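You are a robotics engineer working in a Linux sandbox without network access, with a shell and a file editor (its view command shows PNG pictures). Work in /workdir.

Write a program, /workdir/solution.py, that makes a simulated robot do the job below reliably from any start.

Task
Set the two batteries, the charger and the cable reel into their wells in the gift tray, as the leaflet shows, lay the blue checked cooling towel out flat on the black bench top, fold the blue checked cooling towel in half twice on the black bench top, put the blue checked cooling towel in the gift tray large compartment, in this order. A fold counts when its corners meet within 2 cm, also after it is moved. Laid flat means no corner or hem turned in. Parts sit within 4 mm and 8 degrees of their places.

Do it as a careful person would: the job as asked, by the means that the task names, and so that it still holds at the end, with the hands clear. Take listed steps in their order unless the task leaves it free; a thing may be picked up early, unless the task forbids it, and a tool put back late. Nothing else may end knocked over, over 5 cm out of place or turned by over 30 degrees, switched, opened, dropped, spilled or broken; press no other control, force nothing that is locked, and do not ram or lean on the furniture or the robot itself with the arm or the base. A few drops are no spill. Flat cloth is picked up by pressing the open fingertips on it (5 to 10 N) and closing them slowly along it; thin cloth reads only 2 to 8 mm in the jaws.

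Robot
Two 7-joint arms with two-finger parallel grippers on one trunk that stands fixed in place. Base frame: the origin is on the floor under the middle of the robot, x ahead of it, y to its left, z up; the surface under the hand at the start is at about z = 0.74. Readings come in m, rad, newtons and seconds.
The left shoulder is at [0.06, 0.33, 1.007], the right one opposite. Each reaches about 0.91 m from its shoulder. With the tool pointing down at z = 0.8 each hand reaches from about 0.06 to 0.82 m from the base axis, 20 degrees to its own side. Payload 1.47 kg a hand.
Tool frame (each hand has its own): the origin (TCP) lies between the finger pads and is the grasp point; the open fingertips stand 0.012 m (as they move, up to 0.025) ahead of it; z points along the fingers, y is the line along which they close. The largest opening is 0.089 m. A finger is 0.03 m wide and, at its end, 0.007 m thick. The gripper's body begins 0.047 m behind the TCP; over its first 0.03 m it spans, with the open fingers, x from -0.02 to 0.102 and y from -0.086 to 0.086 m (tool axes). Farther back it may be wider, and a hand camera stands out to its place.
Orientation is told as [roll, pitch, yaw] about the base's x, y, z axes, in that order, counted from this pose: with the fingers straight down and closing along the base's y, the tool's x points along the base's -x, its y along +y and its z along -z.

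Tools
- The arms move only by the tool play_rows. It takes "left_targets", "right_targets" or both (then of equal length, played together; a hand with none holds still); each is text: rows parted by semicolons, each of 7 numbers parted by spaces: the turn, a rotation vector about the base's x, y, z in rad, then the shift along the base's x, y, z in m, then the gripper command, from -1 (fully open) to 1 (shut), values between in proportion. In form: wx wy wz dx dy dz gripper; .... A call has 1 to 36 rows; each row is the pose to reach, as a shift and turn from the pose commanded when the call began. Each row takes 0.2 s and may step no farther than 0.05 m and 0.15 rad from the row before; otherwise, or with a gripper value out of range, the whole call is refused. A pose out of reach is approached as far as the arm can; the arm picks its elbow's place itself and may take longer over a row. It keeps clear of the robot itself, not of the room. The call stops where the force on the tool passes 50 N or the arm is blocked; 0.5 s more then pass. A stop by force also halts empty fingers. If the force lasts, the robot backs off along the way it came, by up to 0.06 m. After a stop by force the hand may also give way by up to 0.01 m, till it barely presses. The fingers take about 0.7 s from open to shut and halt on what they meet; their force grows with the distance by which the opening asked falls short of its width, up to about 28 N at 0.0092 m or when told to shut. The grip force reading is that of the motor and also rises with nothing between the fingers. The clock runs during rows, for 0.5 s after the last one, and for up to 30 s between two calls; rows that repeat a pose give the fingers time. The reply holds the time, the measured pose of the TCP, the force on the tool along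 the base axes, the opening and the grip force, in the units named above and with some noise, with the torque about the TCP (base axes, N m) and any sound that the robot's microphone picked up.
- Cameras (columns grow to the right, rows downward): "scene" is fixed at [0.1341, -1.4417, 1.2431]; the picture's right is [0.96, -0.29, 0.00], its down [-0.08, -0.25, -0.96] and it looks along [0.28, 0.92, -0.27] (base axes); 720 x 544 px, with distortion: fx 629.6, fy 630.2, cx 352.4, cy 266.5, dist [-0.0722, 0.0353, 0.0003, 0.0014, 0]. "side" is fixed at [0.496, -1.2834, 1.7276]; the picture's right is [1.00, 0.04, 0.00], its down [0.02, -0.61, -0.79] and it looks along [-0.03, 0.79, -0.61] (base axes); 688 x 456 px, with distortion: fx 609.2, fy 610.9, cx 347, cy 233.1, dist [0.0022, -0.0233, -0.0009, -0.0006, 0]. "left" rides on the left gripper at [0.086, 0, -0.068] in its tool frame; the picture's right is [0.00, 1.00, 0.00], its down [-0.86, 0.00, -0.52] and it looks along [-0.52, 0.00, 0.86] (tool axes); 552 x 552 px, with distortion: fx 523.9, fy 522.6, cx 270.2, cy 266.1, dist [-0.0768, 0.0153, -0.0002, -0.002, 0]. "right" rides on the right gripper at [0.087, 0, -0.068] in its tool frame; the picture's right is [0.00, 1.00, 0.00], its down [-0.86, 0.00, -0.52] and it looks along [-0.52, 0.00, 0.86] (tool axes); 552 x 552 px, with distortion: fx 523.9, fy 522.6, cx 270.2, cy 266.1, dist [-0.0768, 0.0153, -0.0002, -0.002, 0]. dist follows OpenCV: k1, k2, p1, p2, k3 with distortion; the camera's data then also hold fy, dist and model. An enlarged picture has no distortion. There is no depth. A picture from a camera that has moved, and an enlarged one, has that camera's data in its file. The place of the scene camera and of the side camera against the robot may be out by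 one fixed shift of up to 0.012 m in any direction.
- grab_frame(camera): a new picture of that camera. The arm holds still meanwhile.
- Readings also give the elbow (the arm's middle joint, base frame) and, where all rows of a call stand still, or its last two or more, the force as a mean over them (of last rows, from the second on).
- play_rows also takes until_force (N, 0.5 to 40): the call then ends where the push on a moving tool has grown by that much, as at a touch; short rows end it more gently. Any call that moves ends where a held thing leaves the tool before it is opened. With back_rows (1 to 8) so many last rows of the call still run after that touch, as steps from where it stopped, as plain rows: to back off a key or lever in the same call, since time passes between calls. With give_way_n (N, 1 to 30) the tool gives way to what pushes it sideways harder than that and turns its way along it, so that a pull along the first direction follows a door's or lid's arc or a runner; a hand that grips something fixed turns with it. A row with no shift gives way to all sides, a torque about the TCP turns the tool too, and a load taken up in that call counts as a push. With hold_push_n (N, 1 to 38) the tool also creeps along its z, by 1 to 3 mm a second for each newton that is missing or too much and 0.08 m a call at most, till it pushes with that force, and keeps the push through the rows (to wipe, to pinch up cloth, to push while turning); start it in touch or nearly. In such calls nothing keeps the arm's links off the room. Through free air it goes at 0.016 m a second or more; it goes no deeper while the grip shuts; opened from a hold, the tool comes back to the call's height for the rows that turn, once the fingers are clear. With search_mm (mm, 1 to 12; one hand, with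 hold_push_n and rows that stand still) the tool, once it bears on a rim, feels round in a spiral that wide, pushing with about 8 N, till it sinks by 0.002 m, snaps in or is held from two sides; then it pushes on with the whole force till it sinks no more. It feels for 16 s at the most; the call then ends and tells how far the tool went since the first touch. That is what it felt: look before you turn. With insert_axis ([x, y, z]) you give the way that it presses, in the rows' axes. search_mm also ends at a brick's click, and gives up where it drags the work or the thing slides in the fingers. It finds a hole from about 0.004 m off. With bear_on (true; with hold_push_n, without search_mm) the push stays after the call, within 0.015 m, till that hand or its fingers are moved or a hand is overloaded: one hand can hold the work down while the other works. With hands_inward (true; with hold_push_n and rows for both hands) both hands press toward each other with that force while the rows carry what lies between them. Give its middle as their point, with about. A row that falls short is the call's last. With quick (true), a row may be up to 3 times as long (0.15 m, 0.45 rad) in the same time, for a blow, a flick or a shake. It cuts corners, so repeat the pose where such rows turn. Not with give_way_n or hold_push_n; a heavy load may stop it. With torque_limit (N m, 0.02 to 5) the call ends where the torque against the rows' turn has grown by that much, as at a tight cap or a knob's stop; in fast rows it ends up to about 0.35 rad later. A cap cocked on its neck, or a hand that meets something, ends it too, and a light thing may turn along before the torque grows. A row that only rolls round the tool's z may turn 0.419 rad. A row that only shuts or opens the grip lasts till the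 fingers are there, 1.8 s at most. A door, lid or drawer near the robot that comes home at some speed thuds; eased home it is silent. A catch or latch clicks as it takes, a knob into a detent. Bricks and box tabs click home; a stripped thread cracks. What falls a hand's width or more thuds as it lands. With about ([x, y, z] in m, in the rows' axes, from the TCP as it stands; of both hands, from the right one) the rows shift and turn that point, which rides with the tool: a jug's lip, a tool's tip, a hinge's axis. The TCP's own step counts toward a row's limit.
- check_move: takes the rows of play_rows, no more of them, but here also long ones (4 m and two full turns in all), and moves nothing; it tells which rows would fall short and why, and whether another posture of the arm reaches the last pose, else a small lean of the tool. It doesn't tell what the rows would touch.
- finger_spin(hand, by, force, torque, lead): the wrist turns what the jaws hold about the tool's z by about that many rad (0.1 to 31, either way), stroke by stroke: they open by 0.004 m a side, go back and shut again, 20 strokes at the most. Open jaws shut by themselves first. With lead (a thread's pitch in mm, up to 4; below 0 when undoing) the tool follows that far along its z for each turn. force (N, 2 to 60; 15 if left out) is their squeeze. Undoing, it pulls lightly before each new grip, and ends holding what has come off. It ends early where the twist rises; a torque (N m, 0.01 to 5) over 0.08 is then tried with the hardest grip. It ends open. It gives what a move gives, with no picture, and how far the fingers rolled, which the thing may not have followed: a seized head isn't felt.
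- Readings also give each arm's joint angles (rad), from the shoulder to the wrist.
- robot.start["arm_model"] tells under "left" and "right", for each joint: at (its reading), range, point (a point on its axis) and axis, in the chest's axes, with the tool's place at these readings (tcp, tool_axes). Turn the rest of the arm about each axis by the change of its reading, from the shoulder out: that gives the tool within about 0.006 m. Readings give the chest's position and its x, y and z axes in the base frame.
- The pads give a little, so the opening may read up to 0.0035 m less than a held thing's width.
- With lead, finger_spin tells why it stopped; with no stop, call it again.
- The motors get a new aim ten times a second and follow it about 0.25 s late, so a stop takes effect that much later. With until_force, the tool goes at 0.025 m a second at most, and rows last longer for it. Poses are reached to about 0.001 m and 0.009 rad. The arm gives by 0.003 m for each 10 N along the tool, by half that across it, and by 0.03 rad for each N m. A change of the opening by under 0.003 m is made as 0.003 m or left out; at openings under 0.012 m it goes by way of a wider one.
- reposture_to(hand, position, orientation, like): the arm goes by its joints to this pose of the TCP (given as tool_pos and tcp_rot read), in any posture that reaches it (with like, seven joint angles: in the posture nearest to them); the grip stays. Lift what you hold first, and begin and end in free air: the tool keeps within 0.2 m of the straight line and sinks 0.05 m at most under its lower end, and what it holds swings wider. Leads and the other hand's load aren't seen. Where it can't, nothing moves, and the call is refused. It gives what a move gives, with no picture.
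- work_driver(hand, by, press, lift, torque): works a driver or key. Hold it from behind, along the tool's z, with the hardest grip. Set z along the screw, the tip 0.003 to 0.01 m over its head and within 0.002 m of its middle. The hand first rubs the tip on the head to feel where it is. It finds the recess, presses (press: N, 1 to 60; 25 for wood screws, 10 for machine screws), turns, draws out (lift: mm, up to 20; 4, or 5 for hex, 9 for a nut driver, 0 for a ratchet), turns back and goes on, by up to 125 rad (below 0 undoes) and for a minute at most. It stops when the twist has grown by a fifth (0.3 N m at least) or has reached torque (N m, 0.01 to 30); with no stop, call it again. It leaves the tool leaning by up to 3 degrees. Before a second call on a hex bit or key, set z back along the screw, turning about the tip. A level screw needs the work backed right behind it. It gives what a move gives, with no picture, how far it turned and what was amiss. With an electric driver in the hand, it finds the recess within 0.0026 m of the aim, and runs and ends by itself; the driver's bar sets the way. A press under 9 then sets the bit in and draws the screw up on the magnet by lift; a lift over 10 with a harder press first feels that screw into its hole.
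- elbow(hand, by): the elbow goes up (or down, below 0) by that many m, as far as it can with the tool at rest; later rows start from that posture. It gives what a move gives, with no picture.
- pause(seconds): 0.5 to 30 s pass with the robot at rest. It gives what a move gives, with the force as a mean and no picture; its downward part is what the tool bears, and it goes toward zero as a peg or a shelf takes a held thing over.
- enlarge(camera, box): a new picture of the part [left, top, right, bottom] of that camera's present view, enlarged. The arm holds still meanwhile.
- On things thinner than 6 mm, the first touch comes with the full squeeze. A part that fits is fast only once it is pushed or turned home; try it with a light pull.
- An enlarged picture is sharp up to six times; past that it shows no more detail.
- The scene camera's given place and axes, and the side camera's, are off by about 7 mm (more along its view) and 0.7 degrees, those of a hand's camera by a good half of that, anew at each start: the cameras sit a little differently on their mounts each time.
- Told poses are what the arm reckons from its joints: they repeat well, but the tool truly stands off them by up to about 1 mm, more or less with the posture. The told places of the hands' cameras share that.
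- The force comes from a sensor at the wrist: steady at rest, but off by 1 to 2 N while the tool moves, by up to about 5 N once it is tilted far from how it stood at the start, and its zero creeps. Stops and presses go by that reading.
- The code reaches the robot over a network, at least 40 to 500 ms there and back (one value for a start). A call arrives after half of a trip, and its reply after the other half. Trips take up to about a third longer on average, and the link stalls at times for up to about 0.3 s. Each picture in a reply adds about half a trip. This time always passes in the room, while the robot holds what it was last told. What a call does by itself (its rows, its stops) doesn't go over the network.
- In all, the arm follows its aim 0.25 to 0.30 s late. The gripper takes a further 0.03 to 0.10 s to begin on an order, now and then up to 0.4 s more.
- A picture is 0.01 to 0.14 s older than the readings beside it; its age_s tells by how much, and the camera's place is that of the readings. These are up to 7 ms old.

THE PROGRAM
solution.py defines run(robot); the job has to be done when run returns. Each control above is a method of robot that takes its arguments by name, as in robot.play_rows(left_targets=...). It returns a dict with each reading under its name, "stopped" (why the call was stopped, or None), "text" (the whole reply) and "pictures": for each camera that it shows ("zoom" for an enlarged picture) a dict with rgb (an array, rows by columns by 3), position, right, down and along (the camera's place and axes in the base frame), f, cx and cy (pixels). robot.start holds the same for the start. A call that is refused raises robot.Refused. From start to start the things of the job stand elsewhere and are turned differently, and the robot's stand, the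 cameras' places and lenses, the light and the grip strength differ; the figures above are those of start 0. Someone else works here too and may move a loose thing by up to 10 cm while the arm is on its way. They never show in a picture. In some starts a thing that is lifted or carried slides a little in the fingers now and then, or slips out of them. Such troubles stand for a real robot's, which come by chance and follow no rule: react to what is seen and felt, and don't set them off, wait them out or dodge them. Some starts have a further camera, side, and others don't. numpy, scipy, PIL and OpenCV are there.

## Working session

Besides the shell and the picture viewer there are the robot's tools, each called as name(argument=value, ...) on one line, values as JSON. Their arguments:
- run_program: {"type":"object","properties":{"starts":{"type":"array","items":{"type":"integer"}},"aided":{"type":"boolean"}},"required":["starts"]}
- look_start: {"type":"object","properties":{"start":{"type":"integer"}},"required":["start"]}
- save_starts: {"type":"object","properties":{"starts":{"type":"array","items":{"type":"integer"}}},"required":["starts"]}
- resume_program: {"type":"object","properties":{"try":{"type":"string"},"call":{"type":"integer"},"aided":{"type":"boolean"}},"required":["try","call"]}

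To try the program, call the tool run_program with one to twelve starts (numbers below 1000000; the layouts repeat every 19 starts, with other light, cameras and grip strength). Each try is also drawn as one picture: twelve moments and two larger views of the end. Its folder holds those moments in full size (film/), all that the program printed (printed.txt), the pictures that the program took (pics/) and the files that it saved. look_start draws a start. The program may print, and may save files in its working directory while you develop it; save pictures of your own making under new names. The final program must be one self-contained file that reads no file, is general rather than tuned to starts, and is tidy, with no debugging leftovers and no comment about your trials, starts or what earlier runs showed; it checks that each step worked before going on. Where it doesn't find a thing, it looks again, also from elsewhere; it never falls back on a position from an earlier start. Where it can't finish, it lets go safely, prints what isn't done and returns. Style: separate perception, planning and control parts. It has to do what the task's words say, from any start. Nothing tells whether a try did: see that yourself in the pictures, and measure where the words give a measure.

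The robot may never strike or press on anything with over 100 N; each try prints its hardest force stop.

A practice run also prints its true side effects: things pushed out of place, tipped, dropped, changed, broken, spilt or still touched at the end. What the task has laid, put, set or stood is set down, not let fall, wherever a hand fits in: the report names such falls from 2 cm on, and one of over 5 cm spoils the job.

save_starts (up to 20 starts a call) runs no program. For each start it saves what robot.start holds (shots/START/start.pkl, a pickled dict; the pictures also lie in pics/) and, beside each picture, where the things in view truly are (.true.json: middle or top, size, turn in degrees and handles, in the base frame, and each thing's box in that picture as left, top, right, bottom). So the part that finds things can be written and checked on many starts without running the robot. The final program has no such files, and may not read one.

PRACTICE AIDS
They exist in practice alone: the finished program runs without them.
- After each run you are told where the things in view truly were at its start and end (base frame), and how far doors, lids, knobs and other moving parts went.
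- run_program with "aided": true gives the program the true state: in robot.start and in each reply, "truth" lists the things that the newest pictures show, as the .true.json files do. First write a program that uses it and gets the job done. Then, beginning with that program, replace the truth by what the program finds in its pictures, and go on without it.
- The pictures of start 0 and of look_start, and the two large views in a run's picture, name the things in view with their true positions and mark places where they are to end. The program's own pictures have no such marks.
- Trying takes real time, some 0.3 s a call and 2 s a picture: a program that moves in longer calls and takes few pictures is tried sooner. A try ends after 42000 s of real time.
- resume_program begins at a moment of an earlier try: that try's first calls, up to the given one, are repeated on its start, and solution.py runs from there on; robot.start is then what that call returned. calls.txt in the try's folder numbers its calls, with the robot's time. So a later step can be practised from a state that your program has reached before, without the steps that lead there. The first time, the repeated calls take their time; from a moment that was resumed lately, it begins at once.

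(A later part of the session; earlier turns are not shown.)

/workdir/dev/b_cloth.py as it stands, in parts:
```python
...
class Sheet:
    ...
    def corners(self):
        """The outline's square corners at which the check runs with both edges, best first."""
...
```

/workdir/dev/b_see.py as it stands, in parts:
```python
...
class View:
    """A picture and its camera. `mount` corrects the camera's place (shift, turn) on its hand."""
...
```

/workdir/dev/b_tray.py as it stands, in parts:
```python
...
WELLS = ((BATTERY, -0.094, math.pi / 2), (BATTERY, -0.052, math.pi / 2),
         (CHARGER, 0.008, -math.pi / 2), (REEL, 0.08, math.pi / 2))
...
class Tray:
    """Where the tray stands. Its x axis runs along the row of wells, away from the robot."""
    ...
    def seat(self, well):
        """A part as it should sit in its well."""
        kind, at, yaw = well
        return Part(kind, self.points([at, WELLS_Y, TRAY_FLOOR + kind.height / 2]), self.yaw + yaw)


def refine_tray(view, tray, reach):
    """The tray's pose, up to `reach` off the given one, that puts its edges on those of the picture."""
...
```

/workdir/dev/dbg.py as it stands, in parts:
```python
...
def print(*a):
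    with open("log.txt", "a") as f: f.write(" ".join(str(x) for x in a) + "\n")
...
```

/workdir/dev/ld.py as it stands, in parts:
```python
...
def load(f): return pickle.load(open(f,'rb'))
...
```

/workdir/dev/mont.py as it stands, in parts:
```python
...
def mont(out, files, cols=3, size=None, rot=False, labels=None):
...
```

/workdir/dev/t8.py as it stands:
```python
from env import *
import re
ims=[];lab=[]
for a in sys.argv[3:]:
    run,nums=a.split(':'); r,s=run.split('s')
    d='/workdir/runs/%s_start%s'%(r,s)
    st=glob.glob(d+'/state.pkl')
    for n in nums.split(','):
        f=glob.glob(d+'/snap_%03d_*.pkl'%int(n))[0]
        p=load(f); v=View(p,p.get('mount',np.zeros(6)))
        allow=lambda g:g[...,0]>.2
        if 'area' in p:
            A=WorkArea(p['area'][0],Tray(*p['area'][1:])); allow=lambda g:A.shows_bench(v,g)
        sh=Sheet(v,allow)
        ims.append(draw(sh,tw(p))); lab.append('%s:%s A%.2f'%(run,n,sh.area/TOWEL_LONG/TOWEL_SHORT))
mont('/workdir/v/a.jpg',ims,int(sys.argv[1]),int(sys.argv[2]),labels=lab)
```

run_program(starts=[0,3,11,18], aided=true)

```text
start 0: the program ran to its end; ended at 511 s after 252 calls; force stops 0; side effects: none; picture: runs/028_start0/film.png
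truly, at the start (base frame, m): gift battery middle [0.278, 0.015, 0.749], turned 154.0 degrees; gift battery middle [0.258, -0.27, 0.749], turned -28.0 degrees; charger middle [0.265, -0.406, 0.751], turned -78.0 degrees; cable reel middle [0.434, -0.031, 0.749], turned -34.0 degrees; blue checked cooling towel middle [0.558, 0.331, 0.759], its own corners [[0.511, 0.412, 0.741], [0.466, 0.367, 0.741], [0.682, 0.285, 0.746], [0.694, 0.401, 0.741]], 30% lying open; black bench top top [0.57, 0.03, 0.74], turned 90.0 degrees; gift tray large compartment top [0.46, -0.241, 0.744], turned -90.0 degrees; gift tray middle [0.46, -0.29, 0.755], turned -90.0 degrees; leaflet middle [0.734, -0.309, 0.873], turned -87.0 degrees
truly, at the end (base frame, m): gift battery middle [0.367, -0.388, 0.753], turned 0.0 degrees; gift battery middle [0.409, -0.39, 0.753], turned 0.0 degrees; charger middle [0.468, -0.389, 0.755], turned -90.0 degrees; cable reel middle [0.538, -0.39, 0.753], turned -34.0 degrees; blue checked cooling towel middle [0.458, 0.218, 0.748], its own corners [[0.285, 0.132, 0.743], [0.544, 0.039, 0.754], [0.394, 0.222, 0.745], [0.572, 0.284, 0.741]], 44% lying open; black bench top top [0.57, 0.03, 0.74], turned 90.0 degrees; gift tray large compartment top [0.46, -0.24, 0.744], turned -90.0 degrees; gift tray middle [0.46, -0.289, 0.755], turned -90.0 degrees; leaflet middle [0.734, -0.309, 0.873], turned -87.0 degrees

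start 3: the program ran to its end; ended at 465 s after 227 calls; force stops 0; side effects: none; picture: runs/028_start3/film.png
truly, at the start (base frame, m): gift battery middle [0.286, -0.175, 0.749], turned 32.0 degrees; gift battery middle [0.322, -0.037, 0.749], turned 176.0 degrees; charger middle [0.314, -0.354, 0.751], turned 91.0 degrees; cable reel middle [0.31, 0.077, 0.749], turned -21.0 degrees; blue checked cooling towel middle [0.591, 0.446, 0.757], its own corners [[0.529, 0.506, 0.741], [0.492, 0.44, 0.741], [0.719, 0.453, 0.742], [0.753, 0.472, 0.741]], 29% lying open; black bench top top [0.62, 0.13, 0.74], turned 90.0 degrees; gift tray large compartment top [0.51, -0.141, 0.744], turned -90.0 degrees; gift tray middle [0.51, -0.19, 0.755], turned -90.0 degrees; leaflet middle [0.849, -0.127, 0.873], turned -93.0 degrees
truly, at the end (base frame, m): gift battery middle [0.459, -0.289, 0.754], turned 0.0 degrees; gift battery middle [0.417, -0.291, 0.754], turned 1.0 degrees; charger middle [0.519, -0.289, 0.755], turned -90.0 degrees; cable reel middle [0.587, -0.289, 0.753], turned -55.0 degrees; blue checked cooling towel middle [0.446, 0.342, 0.749], its own corners [[0.539, 0.222, 0.757], [0.339, 0.144, 0.746], [0.509, 0.371, 0.743], [0.437, 0.57, 0.741]], 46% lying open; black bench top top [0.62, 0.13, 0.74], turned 90.0 degrees; gift tray large compartment top [0.51, -0.141, 0.744], turned -90.0 degrees; gift tray middle [0.51, -0.19, 0.755], turned -90.0 degrees

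start 11: the program ran to its end; ended at 402 s after 211 calls; force stops 0; side effects: none; picture: runs/028_start11/film.png
truly, at the start (base frame, m): gift battery middle [0.49, -0.01, 0.749], turned -141.0 degrees; gift battery middle [0.355, -0.306, 0.749], turned -179.0 degrees; charger middle [0.358, -0.419, 0.751], turned -47.0 degrees; cable reel middle [0.409, 0.049, 0.749], turned -171.0 degrees; blue checked cooling towel middle [0.617, 0.351, 0.758], its own corners [[0.564, 0.42, 0.741], [0.512, 0.369, 0.741], [0.723, 0.357, 0.741], [0.75, 0.43, 0.741]], 32% lying open; black bench top top [0.67, 0.03, 0.74], turned 90.0 degrees; gift tray large compartment top [0.56, -0.241, 0.744], turned -90.0 degrees; gift tray middle [0.56, -0.29, 0.755], turned -90.0 degrees
truly, at the end (base frame, m): gift battery middle [0.467, -0.39, 0.753], turned 0.0 degrees; gift battery middle [0.509, -0.389, 0.753], turned 0.0 degrees; charger middle [0.569, -0.39, 0.755], turned -90.0 degrees; cable reel middle [0.641, -0.389, 0.753], turned -177.0 degrees; blue checked cooling towel middle [0.488, 0.241, 0.749], its own corners [[0.555, 0.121, 0.741], [0.377, 0.039, 0.742], [0.554, 0.269, 0.743], [0.508, 0.481, 0.744]], 50% lying open; black bench top top [0.67, 0.03, 0.74], turned 90.0 degrees; gift tray large compartment top [0.56, -0.241, 0.744], turned -90.0 degrees; gift tray middle [0.56, -0.29, 0.755], turned -90.0 degrees

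start 18: the program ran to its end; ended at 485 s after 214 calls; force stops 0; side effects: none; picture: runs/028_start18/film.png
truly, at the start (base frame, m): gift battery middle [0.581, -0.198, 0.749], turned -75.0 degrees; gift battery middle [0.354, -0.401, 0.749], turned 2.0 degrees; charger middle [0.384, -0.48, 0.751], turned 60.0 degrees; cable reel middle [0.451, -0.26, 0.749], turned 124.0 degrees; blue checked cooling towel middle [0.544, 0.193, 0.755], its own corners [[0.497, 0.253, 0.741], [0.434, 0.2, 0.741], [0.674, 0.188, 0.741], [0.699, 0.255, 0.741]], 31% lying open; black bench top top [0.67, -0.17, 0.74], turned 90.0 degrees; gift tray large compartment top [0.56, -0.441, 0.744], turned -90.0 degrees; gift tray middle [0.56, -0.49, 0.755], turned -90.0 degrees
truly, at the end (base frame, m): gift battery middle [0.465, -0.589, 0.754], turned 0.0 degrees; gift battery middle [0.508, -0.59, 0.753], turned 0.0 degrees; charger middle [0.567, -0.59, 0.755], turned -90.0 degrees; cable reel middle [0.638, -0.59, 0.753], turned 124.0 degrees; blue checked cooling towel middle [0.504, 0.176, 0.753], its own corners [[0.55, 0.042, 0.755], [0.457, -0.026, 0.741], [0.573, 0.171, 0.741], [0.515, 0.414, 0.749]], 41% lying open; black bench top top [0.67, -0.17, 0.74], turned 90.0 degrees; gift tray large compartment top [0.56, -0.441, 0.744], turned -90.0 degrees; gift tray middle [0.559, -0.49, 0.755], turned -90.0 degrees
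```

```bash
cd /workdir/runs; for s in 0 3 11 18; do echo "#### $s"; sed -n '/^edge/,$p' 028_start$s/log.txt | grep -v -E "^  span|^truth|^hover|^<" | cut -c1-120 | head -16; done; grep -E "^  span|lay_" 028_start3/log.txt | cut -c1-20| tr '\n' ' ' | sed 's/  span//g'
```

```text
#### 0
edge 0.216 0.191
survey 36 0.301 ([250.652 177.248 257.966 124.12 ] 43.233 (13.652 19.928 25.704 9.952))
pinched 0.000
STOP stopped in row 1 (left hand): the held thing left the tool; the commanded pose is now the measured one 250.600 [0.6
slipped 0.000
survey 38 0.284 None
pinched 7.200
second 40 ((1.229 0.418) (0.590 0.388))
pinched 2.700
second 42 ((1.387 0.359))
pinched 2.700
survey 44 0.385 None
pinched 6.000
second 46 ((1.301 0.309) (0.895 0.297) (0.472 0.177))
pinched 3.200
second 48 ((1.171 0.318))
#### 3
edge 0.266 0.291
survey 36 0.286 ([219.516 130.529 276.367 160.271] 59.997 (11.407 16.321 24.418 24.292))
pinched 0.000
slipped 0.000
survey 38 0.290 ([203.652 143.883 290.068 157.843] 59.613 (11.581 19.511 22.657 22.258))
pinched 3.200
second 40 ((1.297 0.441))
pinched 2.800
second 42 ((1.416 0.354))
pinched 3.600
survey 44 0.434 None
STOP stopped in row 2 (left hand): the held thing left the tool; the commanded pose is now the measured one 432.700 [0.5
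pinched 3.200
the towel does not lie flat
#### 11
edge 0.316 0.190
survey 33 0.327 ([236.51  165.114 259.761 161.551] 59.136 (12.691 26.534 6.325 20.013))
pinched 2.800
second 35 ()
pinched 2.500
second 37 ((1.126 0.251) (1.027 0.347))
pinched 3.100
survey 39 0.424 None
pinched 3.100
survey 42 0.446 None
pinched 12.000
the towel does not lie flat
#### 18
edge 0.316 0.030
survey 31 0.318 ([233.05  155.354 288.08  151.526] 25.568 (6.536 22.036 13.153 31.782))
pinched 3.200
second 33 ((1.361 0.448))
pinched 2.900
second 35 ((1.407 0.351))
pinched 2.900
survey 37 0.413 None
pinched 3.200
survey 40 0.427 None
pinched 2.500
the towel does not lie flat
 0.397 -0.100  0.405 0.210  0.413 0.310  0.421 0.490  0.429 0.980  0.437 0.920  0.445 1.370 < lay_triangle snap   0.319 0.170  0.327 0.670  0.335 3.700 < lay_out snap 44 t  
```

```bash
cd /workdir/dev; python3 t8.py 4 380 028s3:42,44 028s18:35,37 028s11:37,39 028s0:42,44
```

```text
(no output)
```

View /workdir/v/a.jpg

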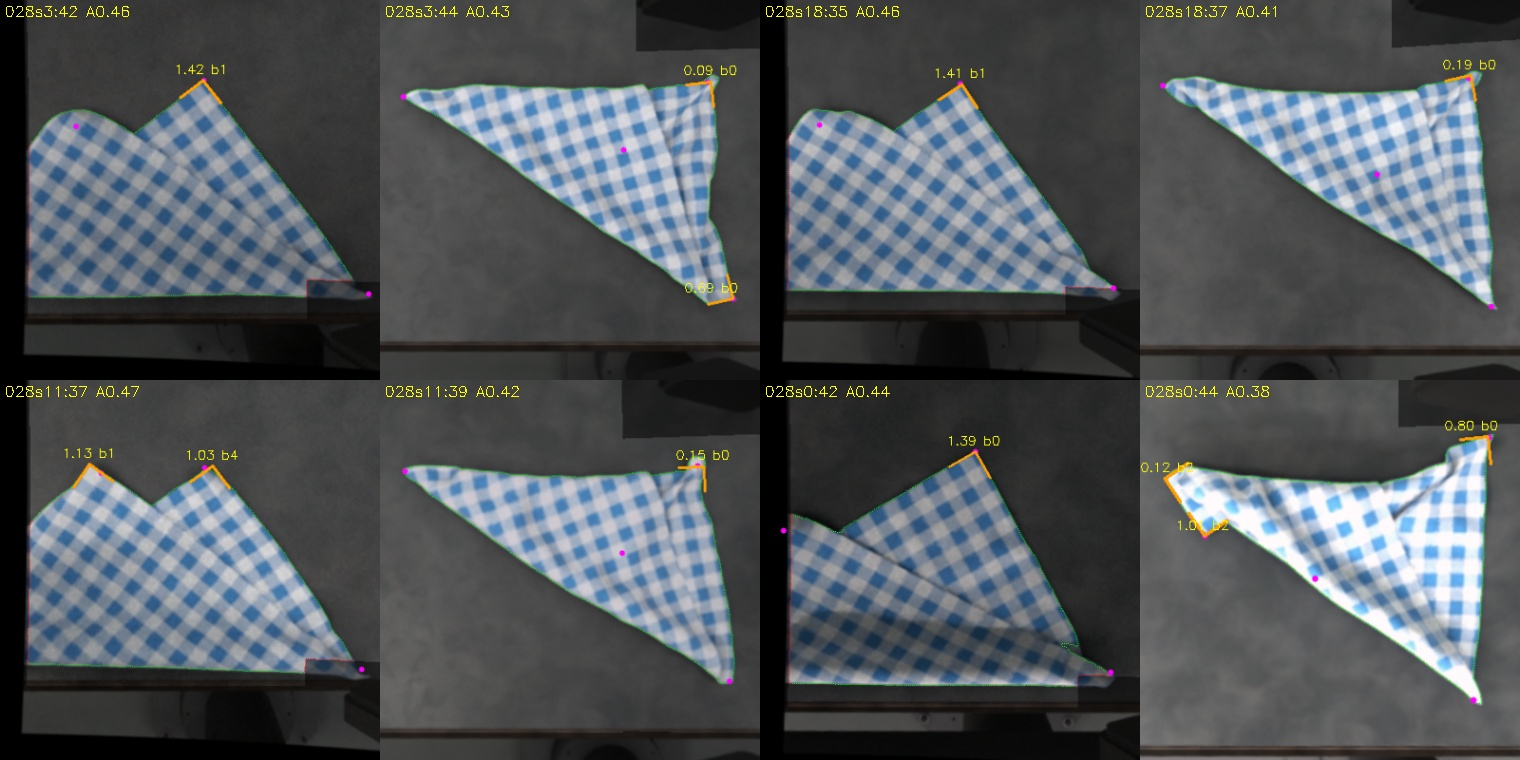

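```bash
cd /workdir/dev
head -3 ../runs/025_start1/log.txt; head -2 ../runs/024_start1/log.txt; cat > t12.py <<'EOF'
from env import *
ims=[]
for n in (29,30,31,34,39,44):
    p=load('/workdir/runs/025_start1/snap_%03d_right.pkl'%n); v=View(p,p['mount'])
    t=refine_tray(v,Tray(np.array([.61,-.34]),0.),.005)
    c=[x for x in p['truth'] if x['name']=='charger'][0]; T=[x for x in p['truth'] if x['name']=='gift tray']
    print(n,((t.seat(WELLS[2]).p[:2]-[.618,-.4395])*1000).round(1),round(t.yaw*57.3,1),c['centre'],c['yaw'],p['pose']['right']['p'],round(p['pose']['right']['yaw']*57.3,1),T and T[0]['centre'])
    ims.append(np.ascontiguousarray(p['rgb'][...,::-1]))
mont('/workdir/v/a.jpg',ims[:2]+ims[-1:],3,450)
EOF
python3 t12.py; grep -A3 "held cha 44" ../runs/025_start1/log.txt; grep -h -A1 "held" ../runs/02[458]_start*/log.txt | grep -A1 "held" | grep -B1 -E "lowered [1-9]" | cut -c1-80 | head -30 | tail -8
```

```text
mount cable reel [-1.7 -7.   8.5 -5.2  2.2 -1.4] [0.5 0.6 0.5 0.5 0.7 0.4 0.2]
mount cable reel [-3.  -4.3  2.7 -1.1  5.  -3.1] [0.7 0.3 1.  1.1 0.3 0.8 0.7]
< get_to_know snap 21 t 91 real 72 None
mount cable reel [-1.7 -6.6  8.3 -3.5  2.6 -2.3] [0.5 0.5 0.4 0.2 0.5 0.4 0.5]
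mount cable reel [-3.5 -4.3  2.6 -0.8  6.4 -2.7] [0.7 0.3 0.8 1.2 0.4 0.7 0.7]
29 [ 1.8 -0.4] 0.1 [0.62, -0.438, 0.793] -90.0 [ 0.6202 -0.439   0.8125] -270.0 [0.61, -0.34, 0.755]
30 [ 2.3 -0.7] -0.0 [0.62, -0.439, 0.793] -90.0 [ 0.6199 -0.4398  0.8124] -270.1 [0.61, -0.34, 0.755]
31 [ 2.5 -0.5] 0.0 [0.62, -0.44, 0.793] -90.0 [ 0.6205 -0.4401  0.8125] -269.7 [0.61, -0.34, 0.755]
34 [ 2.5 -0.5] 0.0 [0.621, -0.439, 0.793] -90.0 [ 0.6212 -0.4395  0.8126] -269.8 [0.61, -0.34, 0.755]
39 [ 2.  -0.5] 0.0 [0.621, -0.439, 0.793] -90.0 [ 0.6218 -0.44    0.8121] -269.7 [0.61, -0.34, 0.755]
44 [ 2.6 -0.7] 0.1 [0.621, -0.439, 0.793] -90.0 [ 0.6214 -0.4396  0.8122] -269.8 [0.611, -0.34, 0.755]
held cha 44 [-0.3  0.6  0.1] 1 o 0.036 tray [-0.3 -0. ] 0.235
lowered 0.027 [-0.1  0.1 -0.6]
seated 0.461
< try_to_set snap 45 t 285 real 247 True
held cha 39 [-0.3  1.3  0.1] 0 o 0.036 tray [-0.8  0.2] 0.261
lowered 5.027 [-0.2  0.3  0. ]
held cha 40 [ 0.3  0.5 -0.6] 1 o 0.036 tray [ 0.5 -0.2] 0.232
lowered 4.027 [-0.4  0.2 -0.1]
held cha 41 [-0.1  2.3 -0.5] 1 o 0.036 tray [0.4 0.2] 0.244
lowered 6.227 [0.  0.  0.2]
--
held bat 22 [ 0.3  1.  -0.2] 0 o 0.018 tray [ 0.3 -0.1] 0.218
```

```bash
cd /workdir/dev; cat > t12.py <<'EOF'
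from env import *
import re
for d in sorted(glob.glob('/workdir/runs/02[458]_start*')):
    if not os.path.exists(d+'/log.txt'): continue
    out=[]; seen=set()
    for m in re.finditer(r'held (\w+) (\d+) (\[.*?\]).*\nlowered (\S+)',open(d+'/log.txt').read()):
        p=load(d+'/snap_%03d_right.pkl'%int(m[2])); v=View(p,p['mount'])
        T=[x for x in p['truth'] if x['name']=='gift tray']
        if not T: continue
        T=Tray(np.round(T[0]['centre'][:2],2),0.); t=refine_tray(v,T,.005)
        w=min(WELLS,key=lambda w:abs(T.seat(w).p[0]-p['pose']['right']['p'][0]))
        if w[1] in seen: continue
        seen.add(w[1]); e=(t.seat(w).p-T.seat(w).p)*1000
        out.append('%4.1f %4.1f y%d%s'%(e[0],e[1],round(p['pose']['right']['yaw']/1.57),'!' if float(m[4])>2 else ' '))
    print(d[-11:].lstrip('/'),' | '.join(out))
EOF
python3 t12.py
```

```text
024_start1  1.0 -0.3 y-3  |  1.6 -0.1 y-1  |  2.0 -0.5 y-3  |  0.7 -0.3 y-1 
024_start11  1.7  0.5 y-1  |  0.7  0.3 y-3  |  0.9  0.3 y-3  |  1.0  0.6 y-1 
024_start4 -0.5 -1.2 y-3  | -0.4 -0.9 y-3  | -0.7 -0.3 y-1  | -2.0 -0.3 y-1 
024_start7  0.5  0.5 y-1  |  1.2 -0.2 y-3  |  0.8  0.3 y-1! |  0.2  0.5 y-1 
025_start0 -0.1  0.4 y-3  | -0.6  0.6 y-1  |  0.0  0.2 y-3  | -1.5  0.8 y-1 
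025_start1  1.3 -0.6 y-3  |  1.7  0.0 y-1  |  1.8 -0.4 y-3! |  1.0  0.0 y-1 
025_start12  1.0  0.5 y-1  |  0.8  0.7 y-1  |  0.8  0.3 y-3  |  0.4  0.9 y-1 
025_start3  0.0  1.0 y-3! |  0.3  0.7 y-1  |  0.5  0.7 y-1  | -1.0  1.0 y-1 
028_start0  0.2  0.0 y-3  | -0.5  0.5 y-1  | -0.3  0.5 y-3  | -1.5  0.6 y-1 
028_start11  1.3  0.5 y-1  |  1.1  0.1 y-3  |  1.4  0.1 y-3  |  0.8  0.6 y-1 
028_start18 -0.3 -1.0 y-1  | -1.0 -1.1 y-3  | -0.8 -1.1 y-3  | -1.5 -1.3 y-1 
028_start3  0.0  0.7 y-3! |  0.6  1.0 y-1  |  0.7  1.0 y-1  | -0.1  1.1 y-1 
```

```bash
cd /workdir; ls dev; wc -l dev/*.py; cat dev/mk.sh
```

```text
a_head.py
b_cloth.py
b_see.py
b_tray.py
base0.py
c_cloth.py
c_ctl.py
c_plan.py
cz.py
d_ctl.py
dbg.py
dbg2.py
e1.py
e_cloth.py
e_parts.py
env.py
lay.py
ld.py
mk.sh
mont.py
mounts.pkl
t1.py
t10.py
t11.py
t12.py
t2.py
t3.py
t4.py
t5.py
t6.py
t7.py
t8.py
t9.py
x1.py
x2.py
x3.py
x4.py
   114 dev/a_head.py
   193 dev/b_cloth.py
   225 dev/b_see.py
   125 dev/b_tray.py
    61 dev/base0.py
   107 dev/c_cloth.py
    81 dev/c_ctl.py
    89 dev/c_plan.py
     9 dev/cz.py
   127 dev/d_ctl.py
   112 dev/dbg.py
    74 dev/dbg2.py
    31 dev/e1.py
   235 dev/e_cloth.py
   217 dev/e_parts.py
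    24 dev/env.py
     7 dev/lay.py
    28 dev/ld.py
    18 dev/mont.py
    15 dev/t1.py
     4 dev/t10.py
    14 dev/t11.py
    15 dev/t12.py
    14 dev/t2.py
    20 dev/t3.py
    24 dev/t4.py
    15 dev/t5.py
    11 dev/t6.py
    15 dev/t7.py
    16 dev/t8.py
    12 dev/t9.py
     8 dev/x1.py
    20 dev/x2.py
    10 dev/x3.py
     8 dev/x4.py
  2098 total
#!/bin/bash
cd /workdir/dev; cat a_head.py b_see.py b_tray.py $(ls b_cloth.py 2>/dev/null) c_plan.py $(ls c_cloth.py 2>/dev/null) d_ctl.py e_parts.py $(ls e_cloth.py 2>/dev/null) dbg2.py "$@" > ../solution.py; python3 -m py_compile ../solution.py
```

```bash
cd /workdir/dev; cat a_head.py c_plan.py d_ctl.py
```

```text
import contextlib
import functools
import itertools
import math
from dataclasses import dataclass, replace

import cv2
import numpy as np
from scipy import ndimage
from scipy.optimize import least_squares
from scipy.spatial.transform import Rotation

HANDS = ("left", "right")
SIDE = {"left": 1, "right": -1}
FULL_OPENING = 0.089
TOOL_DOWN = np.diag([-1.0, 1.0, -1.0])
SHOULDER = {"left": np.array([0.06, 0.33]), "right": np.array([0.06, -0.33])}
UP = np.array([0.0, 0.0, 1.0])
BENCH_Z = 0.74
MOST_STRETCH = 0.625
MOUNT_SPREAD = np.array([0.003, 0.003, 0.003, 0.005, 0.005, 0.005])


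def unit(v):
    v = np.asarray(v, float)
    return v / max(np.linalg.norm(v), 1e-12)


def heading(angle):
    return np.array([math.cos(angle), math.sin(angle)])


def angle_of(v):
    return math.atan2(v[1], v[0])


def wrap(angle, around=0.0, period=2 * math.pi):
    """The equivalent of an angle that lies nearest to `around`."""
    return around + (angle - around + period / 2) % period - period / 2


def left_of(v):
    return np.array([-v[1], v[0]])


def at_height(xy, z):
    return np.array([xy[0], xy[1], z])


@dataclass
class Pose:
    """A hand's state: TCP, turn about the vertical (not wrapped), lean and jaw opening.

    `lean` points the way the wrist is tipped away from the TCP; its length is the angle."""
    p: np.ndarray
    yaw: float
    lean: np.ndarray = (0.0, 0.0)
    opening: float = FULL_OPENING

    def __post_init__(self):
        self.p = np.array(self.p, float)
        self.lean = np.array(self.lean, float)

    @property
    def axes(self):
        tip = Rotation.from_rotvec([-self.lean[1], self.lean[0], 0.0])
        return (tip * Rotation.from_rotvec([0.0, 0.0, self.yaw])).as_matrix() @ TOOL_DOWN

    @staticmethod
    def from_axes(p, axes, near_yaw, opening):
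        back = -axes[:, 2]
        lean = unit(back[:2]) * math.acos(np.clip(back[2], -1, 1))
        upright = Rotation.from_rotvec([lean[1], -lean[0], 0.0]).as_matrix() @ axes
        return Pose(p, wrap(angle_of(-upright[:2, 0]), near_yaw), lean, opening)

    def but(self, **changes):
        return replace(self, **changes)

    def shifted(self, shift):
        return replace(self, p=self.p + shift)

    def at_z(self, z):
        return replace(self, p=at_height(self.p, z))

    def toward(self, other, share):
        def mix(a, b):
            return a + (b - a) * share
        return Pose(mix(self.p, other.p), mix(self.yaw, other.yaw), mix(self.lean, other.lean),
                    mix(self.opening, other.opening))

    def turn_to(self, other):
        return abs(other.yaw - self.yaw) + np.linalg.norm(other.lean - self.lean)


def arm_stretch(hand, pose):
    """How far the wrist joint has to be from the shoulder for this pose."""
    along = pose.axes[:, 2]
    d = pose.p - 0.247 * along - at_height(SHOULDER[hand], 1.007)
    return math.hypot(d @ along, np.linalg.norm(np.cross(d, along)) - 0.076)


def wrist_offset(hand, pose):
    return pose.p[:2] - 0.247 * pose.axes[:2, 2] - SHOULDER[hand]


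def within_reach(hand, pose):
    """The pose, leant toward the shoulder or away from it as far as is needed to reach it."""
    home = unit(SHOULDER[hand] - pose.p[:2]) * (1 if arm_stretch(hand, pose) > MOST_STRETCH else -1)
    for extra in np.arange(0.0, 1.1, 0.02):
        leant = pose.but(lean=pose.lean + extra * home)
        if arm_stretch(hand, leant) <= MOST_STRETCH and np.linalg.norm(wrist_offset(hand, leant)) > 0.18:
            return leant
    return pose



# ---------------------------------------------------------------- planning: the hands and the parts

CAMERA_AT = np.array([0.0865, 0.0, -0.068])
CAMERA_ALONG = np.array([-0.5177, 0.0, 0.8556])
CAMERA_TILT = 0.544
CARRY_LIFT = 0.042
GRIP_HEIGHT = 0.0065  # of the fingertips over a part's underside: they do not fit between a well's brackets


def fingertip_lead(opening):
    """How far the fingertips stand ahead of the TCP; they swing forward as they close."""
    return math.sqrt(0.055 ** 2 - (opening / 2 - 0.0085) ** 2) - 0.03


def middle_yaw(hand, xy):
    """The yaw in the middle of the wrist's range, with the camera facing away from the shoulder."""
    return angle_of(xy[:2] - SHOULDER[hand]) + SIDE[hand] * math.pi


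def is_comfortable(hand, pose, tray=None):
    """Whether the arm takes this pose well inside its limits and clear of the leaflet."""
    offset = wrist_offset(hand, pose)
    outline = pose.p + np.array([[0.115, 0, -0.05], [0, 0.07, -0.05], [0, -0.07, -0.05], [0, 0, 0.02]]) @ pose.axes.T
    return (arm_stretch(hand, pose) < MOST_STRETCH and np.linalg.norm(offset) > 0.18 + 0.08 * np.linalg.norm(pose.lean)
            and abs(pose.yaw - angle_of(offset) - SIDE[hand] * math.pi) < 2.75
            and not (tray and tray.in_leaflet_zone(outline).any()))


def viewpoint(hand, target, distance, yaw, tray=None, tilt=CAMERA_TILT):
    """A comfortable pose from which the hand's camera looks at the target.

    The hand's tilt is kept near the given one, by default that for a view straight down."""
    for change in (0, -1, 1, -2, 2, -3, 3, -4, 4, -5, 5, -6):
        pose = Pose(np.zeros(3), yaw, heading(yaw) * (tilt + 0.11 * change))
        pose.p = target - pose.axes @ (CAMERA_AT + distance * CAMERA_ALONG)
        if pose.p[2] > 0.83 and is_comfortable(hand, pose, tray):
            return pose
    return None


def calibration_poses(hand, target, tray):
    """Views of one spot from near and far and from several sides."""
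    poses = []
    for quarters, distance, aside in ((0, 0.36, 0.1), (0, 0.36, -0.1), (0, 0.19, 0.0), (1, 0.19, 0.0),
                                      (1, 0.36, -0.1), (-1, 0.36, 0.1), (-1, 0.19, 0.0)):
        yaw = middle_yaw(hand, target) + quarters * math.pi / 2
        spot = target + at_height(left_of(heading(yaw)) * aside, 0.0)
        poses.append(viewpoint(hand, spot, distance, yaw, tray, tilt=0.1 if quarters else CAMERA_TILT))
    return [pose for pose in poses if pose and np.linalg.norm(pose.lean) < 0.7]


def parking_pose(hand):
    return Pose([0.38, SIDE[hand] * 0.45, 1.05], SIDE[hand] * math.pi)


def grasp_pose(hand, part, tray, others):
    """Where the TCP goes to take a part across its width."""
    kind = part.kind
    p = part.p + UP * (GRIP_HEIGHT - kind.height / 2 + fingertip_lead(kind.width))
    yaw, slack = part.yaw, 0.008 if tray.covers(p, 0.02) else 0.014
    if tray.covers(p) and tray.local(p)[1] < DIVIDER_Y:
        p[2] = max(p[2], WELL_RIM + 0.001 + fingertip_lead(kind.width))
    if kind is REEL:  # the jaws close past whatever stands nearest
        if tray.covers(p):
            yaw = tray.yaw + math.pi / 2
        else:
            wall = tray.points(at_height(np.clip(tray.local(p), -TRAY_HALF, TRAY_HALF), 0.0))[:2] - p[:2]
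            near = [unit((o.p - p)[:2]) * (o.gap_to(part) - o.kind.length / 2) for o in others if o.gap_to(part) > 0.03]
            yaw = angle_of(min([wall, *near], key=np.linalg.norm))
    yaw = wrap(yaw, middle_yaw(hand, p), math.pi)
    poses = [Pose(p, yaw + turn, opening=kind.width + slack) for turn in (0.0, math.pi, -math.pi)]
    return next((pose for pose in poses if is_comfortable(hand, pose, tray)), poses[0])


def carried(part, before, after):
    """Where a part goes with an upright hand that moves from one pose to another."""
    turn = after.yaw - before.yaw
    return replace(part, p=after.p + Rotation.from_rotvec(turn * UP).apply(part.p - before.p), yaw=part.yaw + turn)


def pose_to_set(hand, pose, part, seat):
    """The upright pose that brings a part, now held at `pose`, to its seat."""
    yaw = wrap(pose.yaw + seat.yaw - part.yaw, middle_yaw(hand, seat.p))
    if part.kind is REEL:
        yaw = wrap(seat.yaw, pose.yaw, math.pi)
    goal = Pose(pose.p, yaw, opening=pose.opening)
    return goal.shifted(seat.p - carried(part, pose, goal).p)


# ---------------------------------------------------------------- control
class Arms:
    """Moves the hands through poses and keeps the newest readings."""

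    def __init__(self, robot):
        self.robot = robot
        self.reading = robot.start
        self.pose = {}
        for hand in HANDS:
            self.pose[hand] = Pose(np.zeros(3), 0.0, opening=robot.start[hand + "_opening"])
        self._take(robot.start)

    def _take(self, reply):
        self.reading = reply
        for hand, old in self.pose.items():
            axes = Rotation.from_euler("xyz", reply[hand + "_tcp_rot"]).as_matrix() @ TOOL_DOWN
            self.pose[hand] = Pose.from_axes(reply[hand + "_tool_pos"], axes, old.yaw, old.opening)

    def opening(self, hand):
        return self.reading[hand + "_opening"]

    def force(self, hand):
        return np.array(self.reading.get(hand + "_mean force", self.reading[hand + "_force"]))

    def _rows(self, hand, poses):
        start = self.pose[hand]
        rows = []
        for pose in poses:
            turn = Rotation.from_matrix(pose.axes @ start.axes.T).as_rotvec()
            grip = np.clip(1 - 2 * pose.opening / FULL_OPENING, -1, 1)
            rows.append(" ".join("%.5f" % v for v in (*turn, *(pose.p - start.p), grip)))
        return "; ".join(rows)

    def _sample(self, paths, step, turn, jaw):
        """Cuts the hands' waypoint lists into rows of equal number."""
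        rows = {hand: [] for hand in paths}
        last = {hand: self.pose[hand] for hand in paths}
        for goals in zip(*paths.values()):
            goals = dict(zip(paths, goals))
            count = max(max(np.linalg.norm(goals[h].p - last[h].p) / step,
                            last[h].turn_to(goals[h]) / turn,
                            abs(goals[h].opening - last[h].opening) / jaw) for h in paths)
            count = max(1, math.ceil(count - 1e-6))
            for hand in paths:
                rows[hand] += [last[hand].toward(goals[hand], (k + 1) / count) for k in range(count)]
            last = goals
        return rows

    def move(self, paths, step=0.04, turn=0.14, jaw=0.03, settle=0, **options):
        """Takes each hand through its waypoints. Returns why it stopped early, or None."""
        paths = {h: [p] if isinstance(p, Pose) else list(p) for h, p in paths.items()}
        for hand in paths:
            paths[hand] += paths[hand][-1:] * settle
        for _ in range(8):
            rows = self._sample(paths, step, turn, jaw)
            count = min(36, *map(len, rows.values()))
            while count > 1 and any(self.pose[h].turn_to(p) > 3.0 for h in rows for p in rows[h][:count]):
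                count -= 1
            reply = self.robot.play_rows(
                **{h + "_targets": self._rows(h, rows[h][:count]) for h in rows}, **options)
            for hand in rows:
                old, new = self.pose[hand], rows[hand][count - 1]
                self.pose[hand] = old.but(yaw=(old.yaw + new.yaw) / 2, opening=new.opening)
            self._take(reply)
            paths = {hand: rows[hand][count:] for hand in rows}
            if reply["stopped"] or not any(paths.values()):
                break
        return reply["stopped"]

    def pause(self, seconds):
        self._take(self.robot.pause(seconds=seconds))

    def swing(self, hand, pose):
        """Takes a hand to a pose by its joints, ending with the elbow up and the wrist untwisted."""
        azimuth = angle_of(wrist_offset(hand, pose))
        side = -1 if hand == "left" else 1
        like = [side * azimuth, -0.1, 0.0, 1.9, 0.0, 1.2, side * (azimuth - pose.yaw) - math.pi]
        turn = Rotation.from_matrix(pose.axes @ TOOL_DOWN).as_euler("xyz")
        reply = self.robot.reposture_to(hand=hand, position=pose.p.tolist(), orientation=turn.tolist(), like=like)
        self.pose[hand] = self.pose[hand].but(yaw=pose.yaw)
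        self._take(reply)

    def straighten(self, hand):
        """Brings a drifted arm back to its plain posture, with the hand where it is."""
        joints = self.reading[hand + "_joint angles"]
        if abs(joints[2]) > 0.9 or abs(joints[4]) > 0.7 or joints[5] < 0:
            with contextlib.suppress(self.robot.Refused):
                self.swing(hand, self.pose[hand])

    def is_at(self, hand, pose):
        return np.linalg.norm(self.pose[hand].p - pose.p) < 0.008 and self.pose[hand].turn_to(pose) < 0.06

    def travel(self, goals, clear=0.0):
        """Takes hands through free air, no lower on the way than `clear`, and sees that they arrive."""
        paths = {}
        for hand, goal in goals.items():
            now = self.pose[hand]
            path = [now.at_z(max(now.p[2], clear)), goal.at_z(max(goal.p[2], clear)), goal]
            paths[hand] = [within_reach(hand, pose) for pose in path]
        for _ in range(2):
            if self.move(paths) and any(np.linalg.norm(self.force(hand)) > 15 for hand in goals):
                self.move({hand: self.pose[hand].shifted(0.05 * UP) for hand in goals})
            if all(self.is_at(hand, path[-1]) for hand, path in paths.items()):
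                return True
            paths = {hand: path[1:] or path for hand, path in paths.items()}
        for hand, path in paths.items():
            if not self.is_at(hand, path[-1]):
                self.move({hand: self.pose[hand].at_z(max(self.pose[hand].p[2], 0.9))})
                try:
                    self.swing(hand, path[-1].at_z(max(path[-1].p[2], 0.9)))
                except self.robot.Refused:
                    return False
                self.move({hand: path[-1]})
        return all(self.is_at(hand, path[-1]) for hand, path in paths.items())


class Eyes:
    """Takes pictures with the hands' cameras and keeps what is known about their mounts."""

    def __init__(self, robot):
        self.robot = robot
        self.mount = {hand: np.zeros(6) for hand in HANDS}

    def look(self, hand):
        return View(self.robot.grab_frame(camera=hand)["pictures"][hand], self.mount[hand])
```

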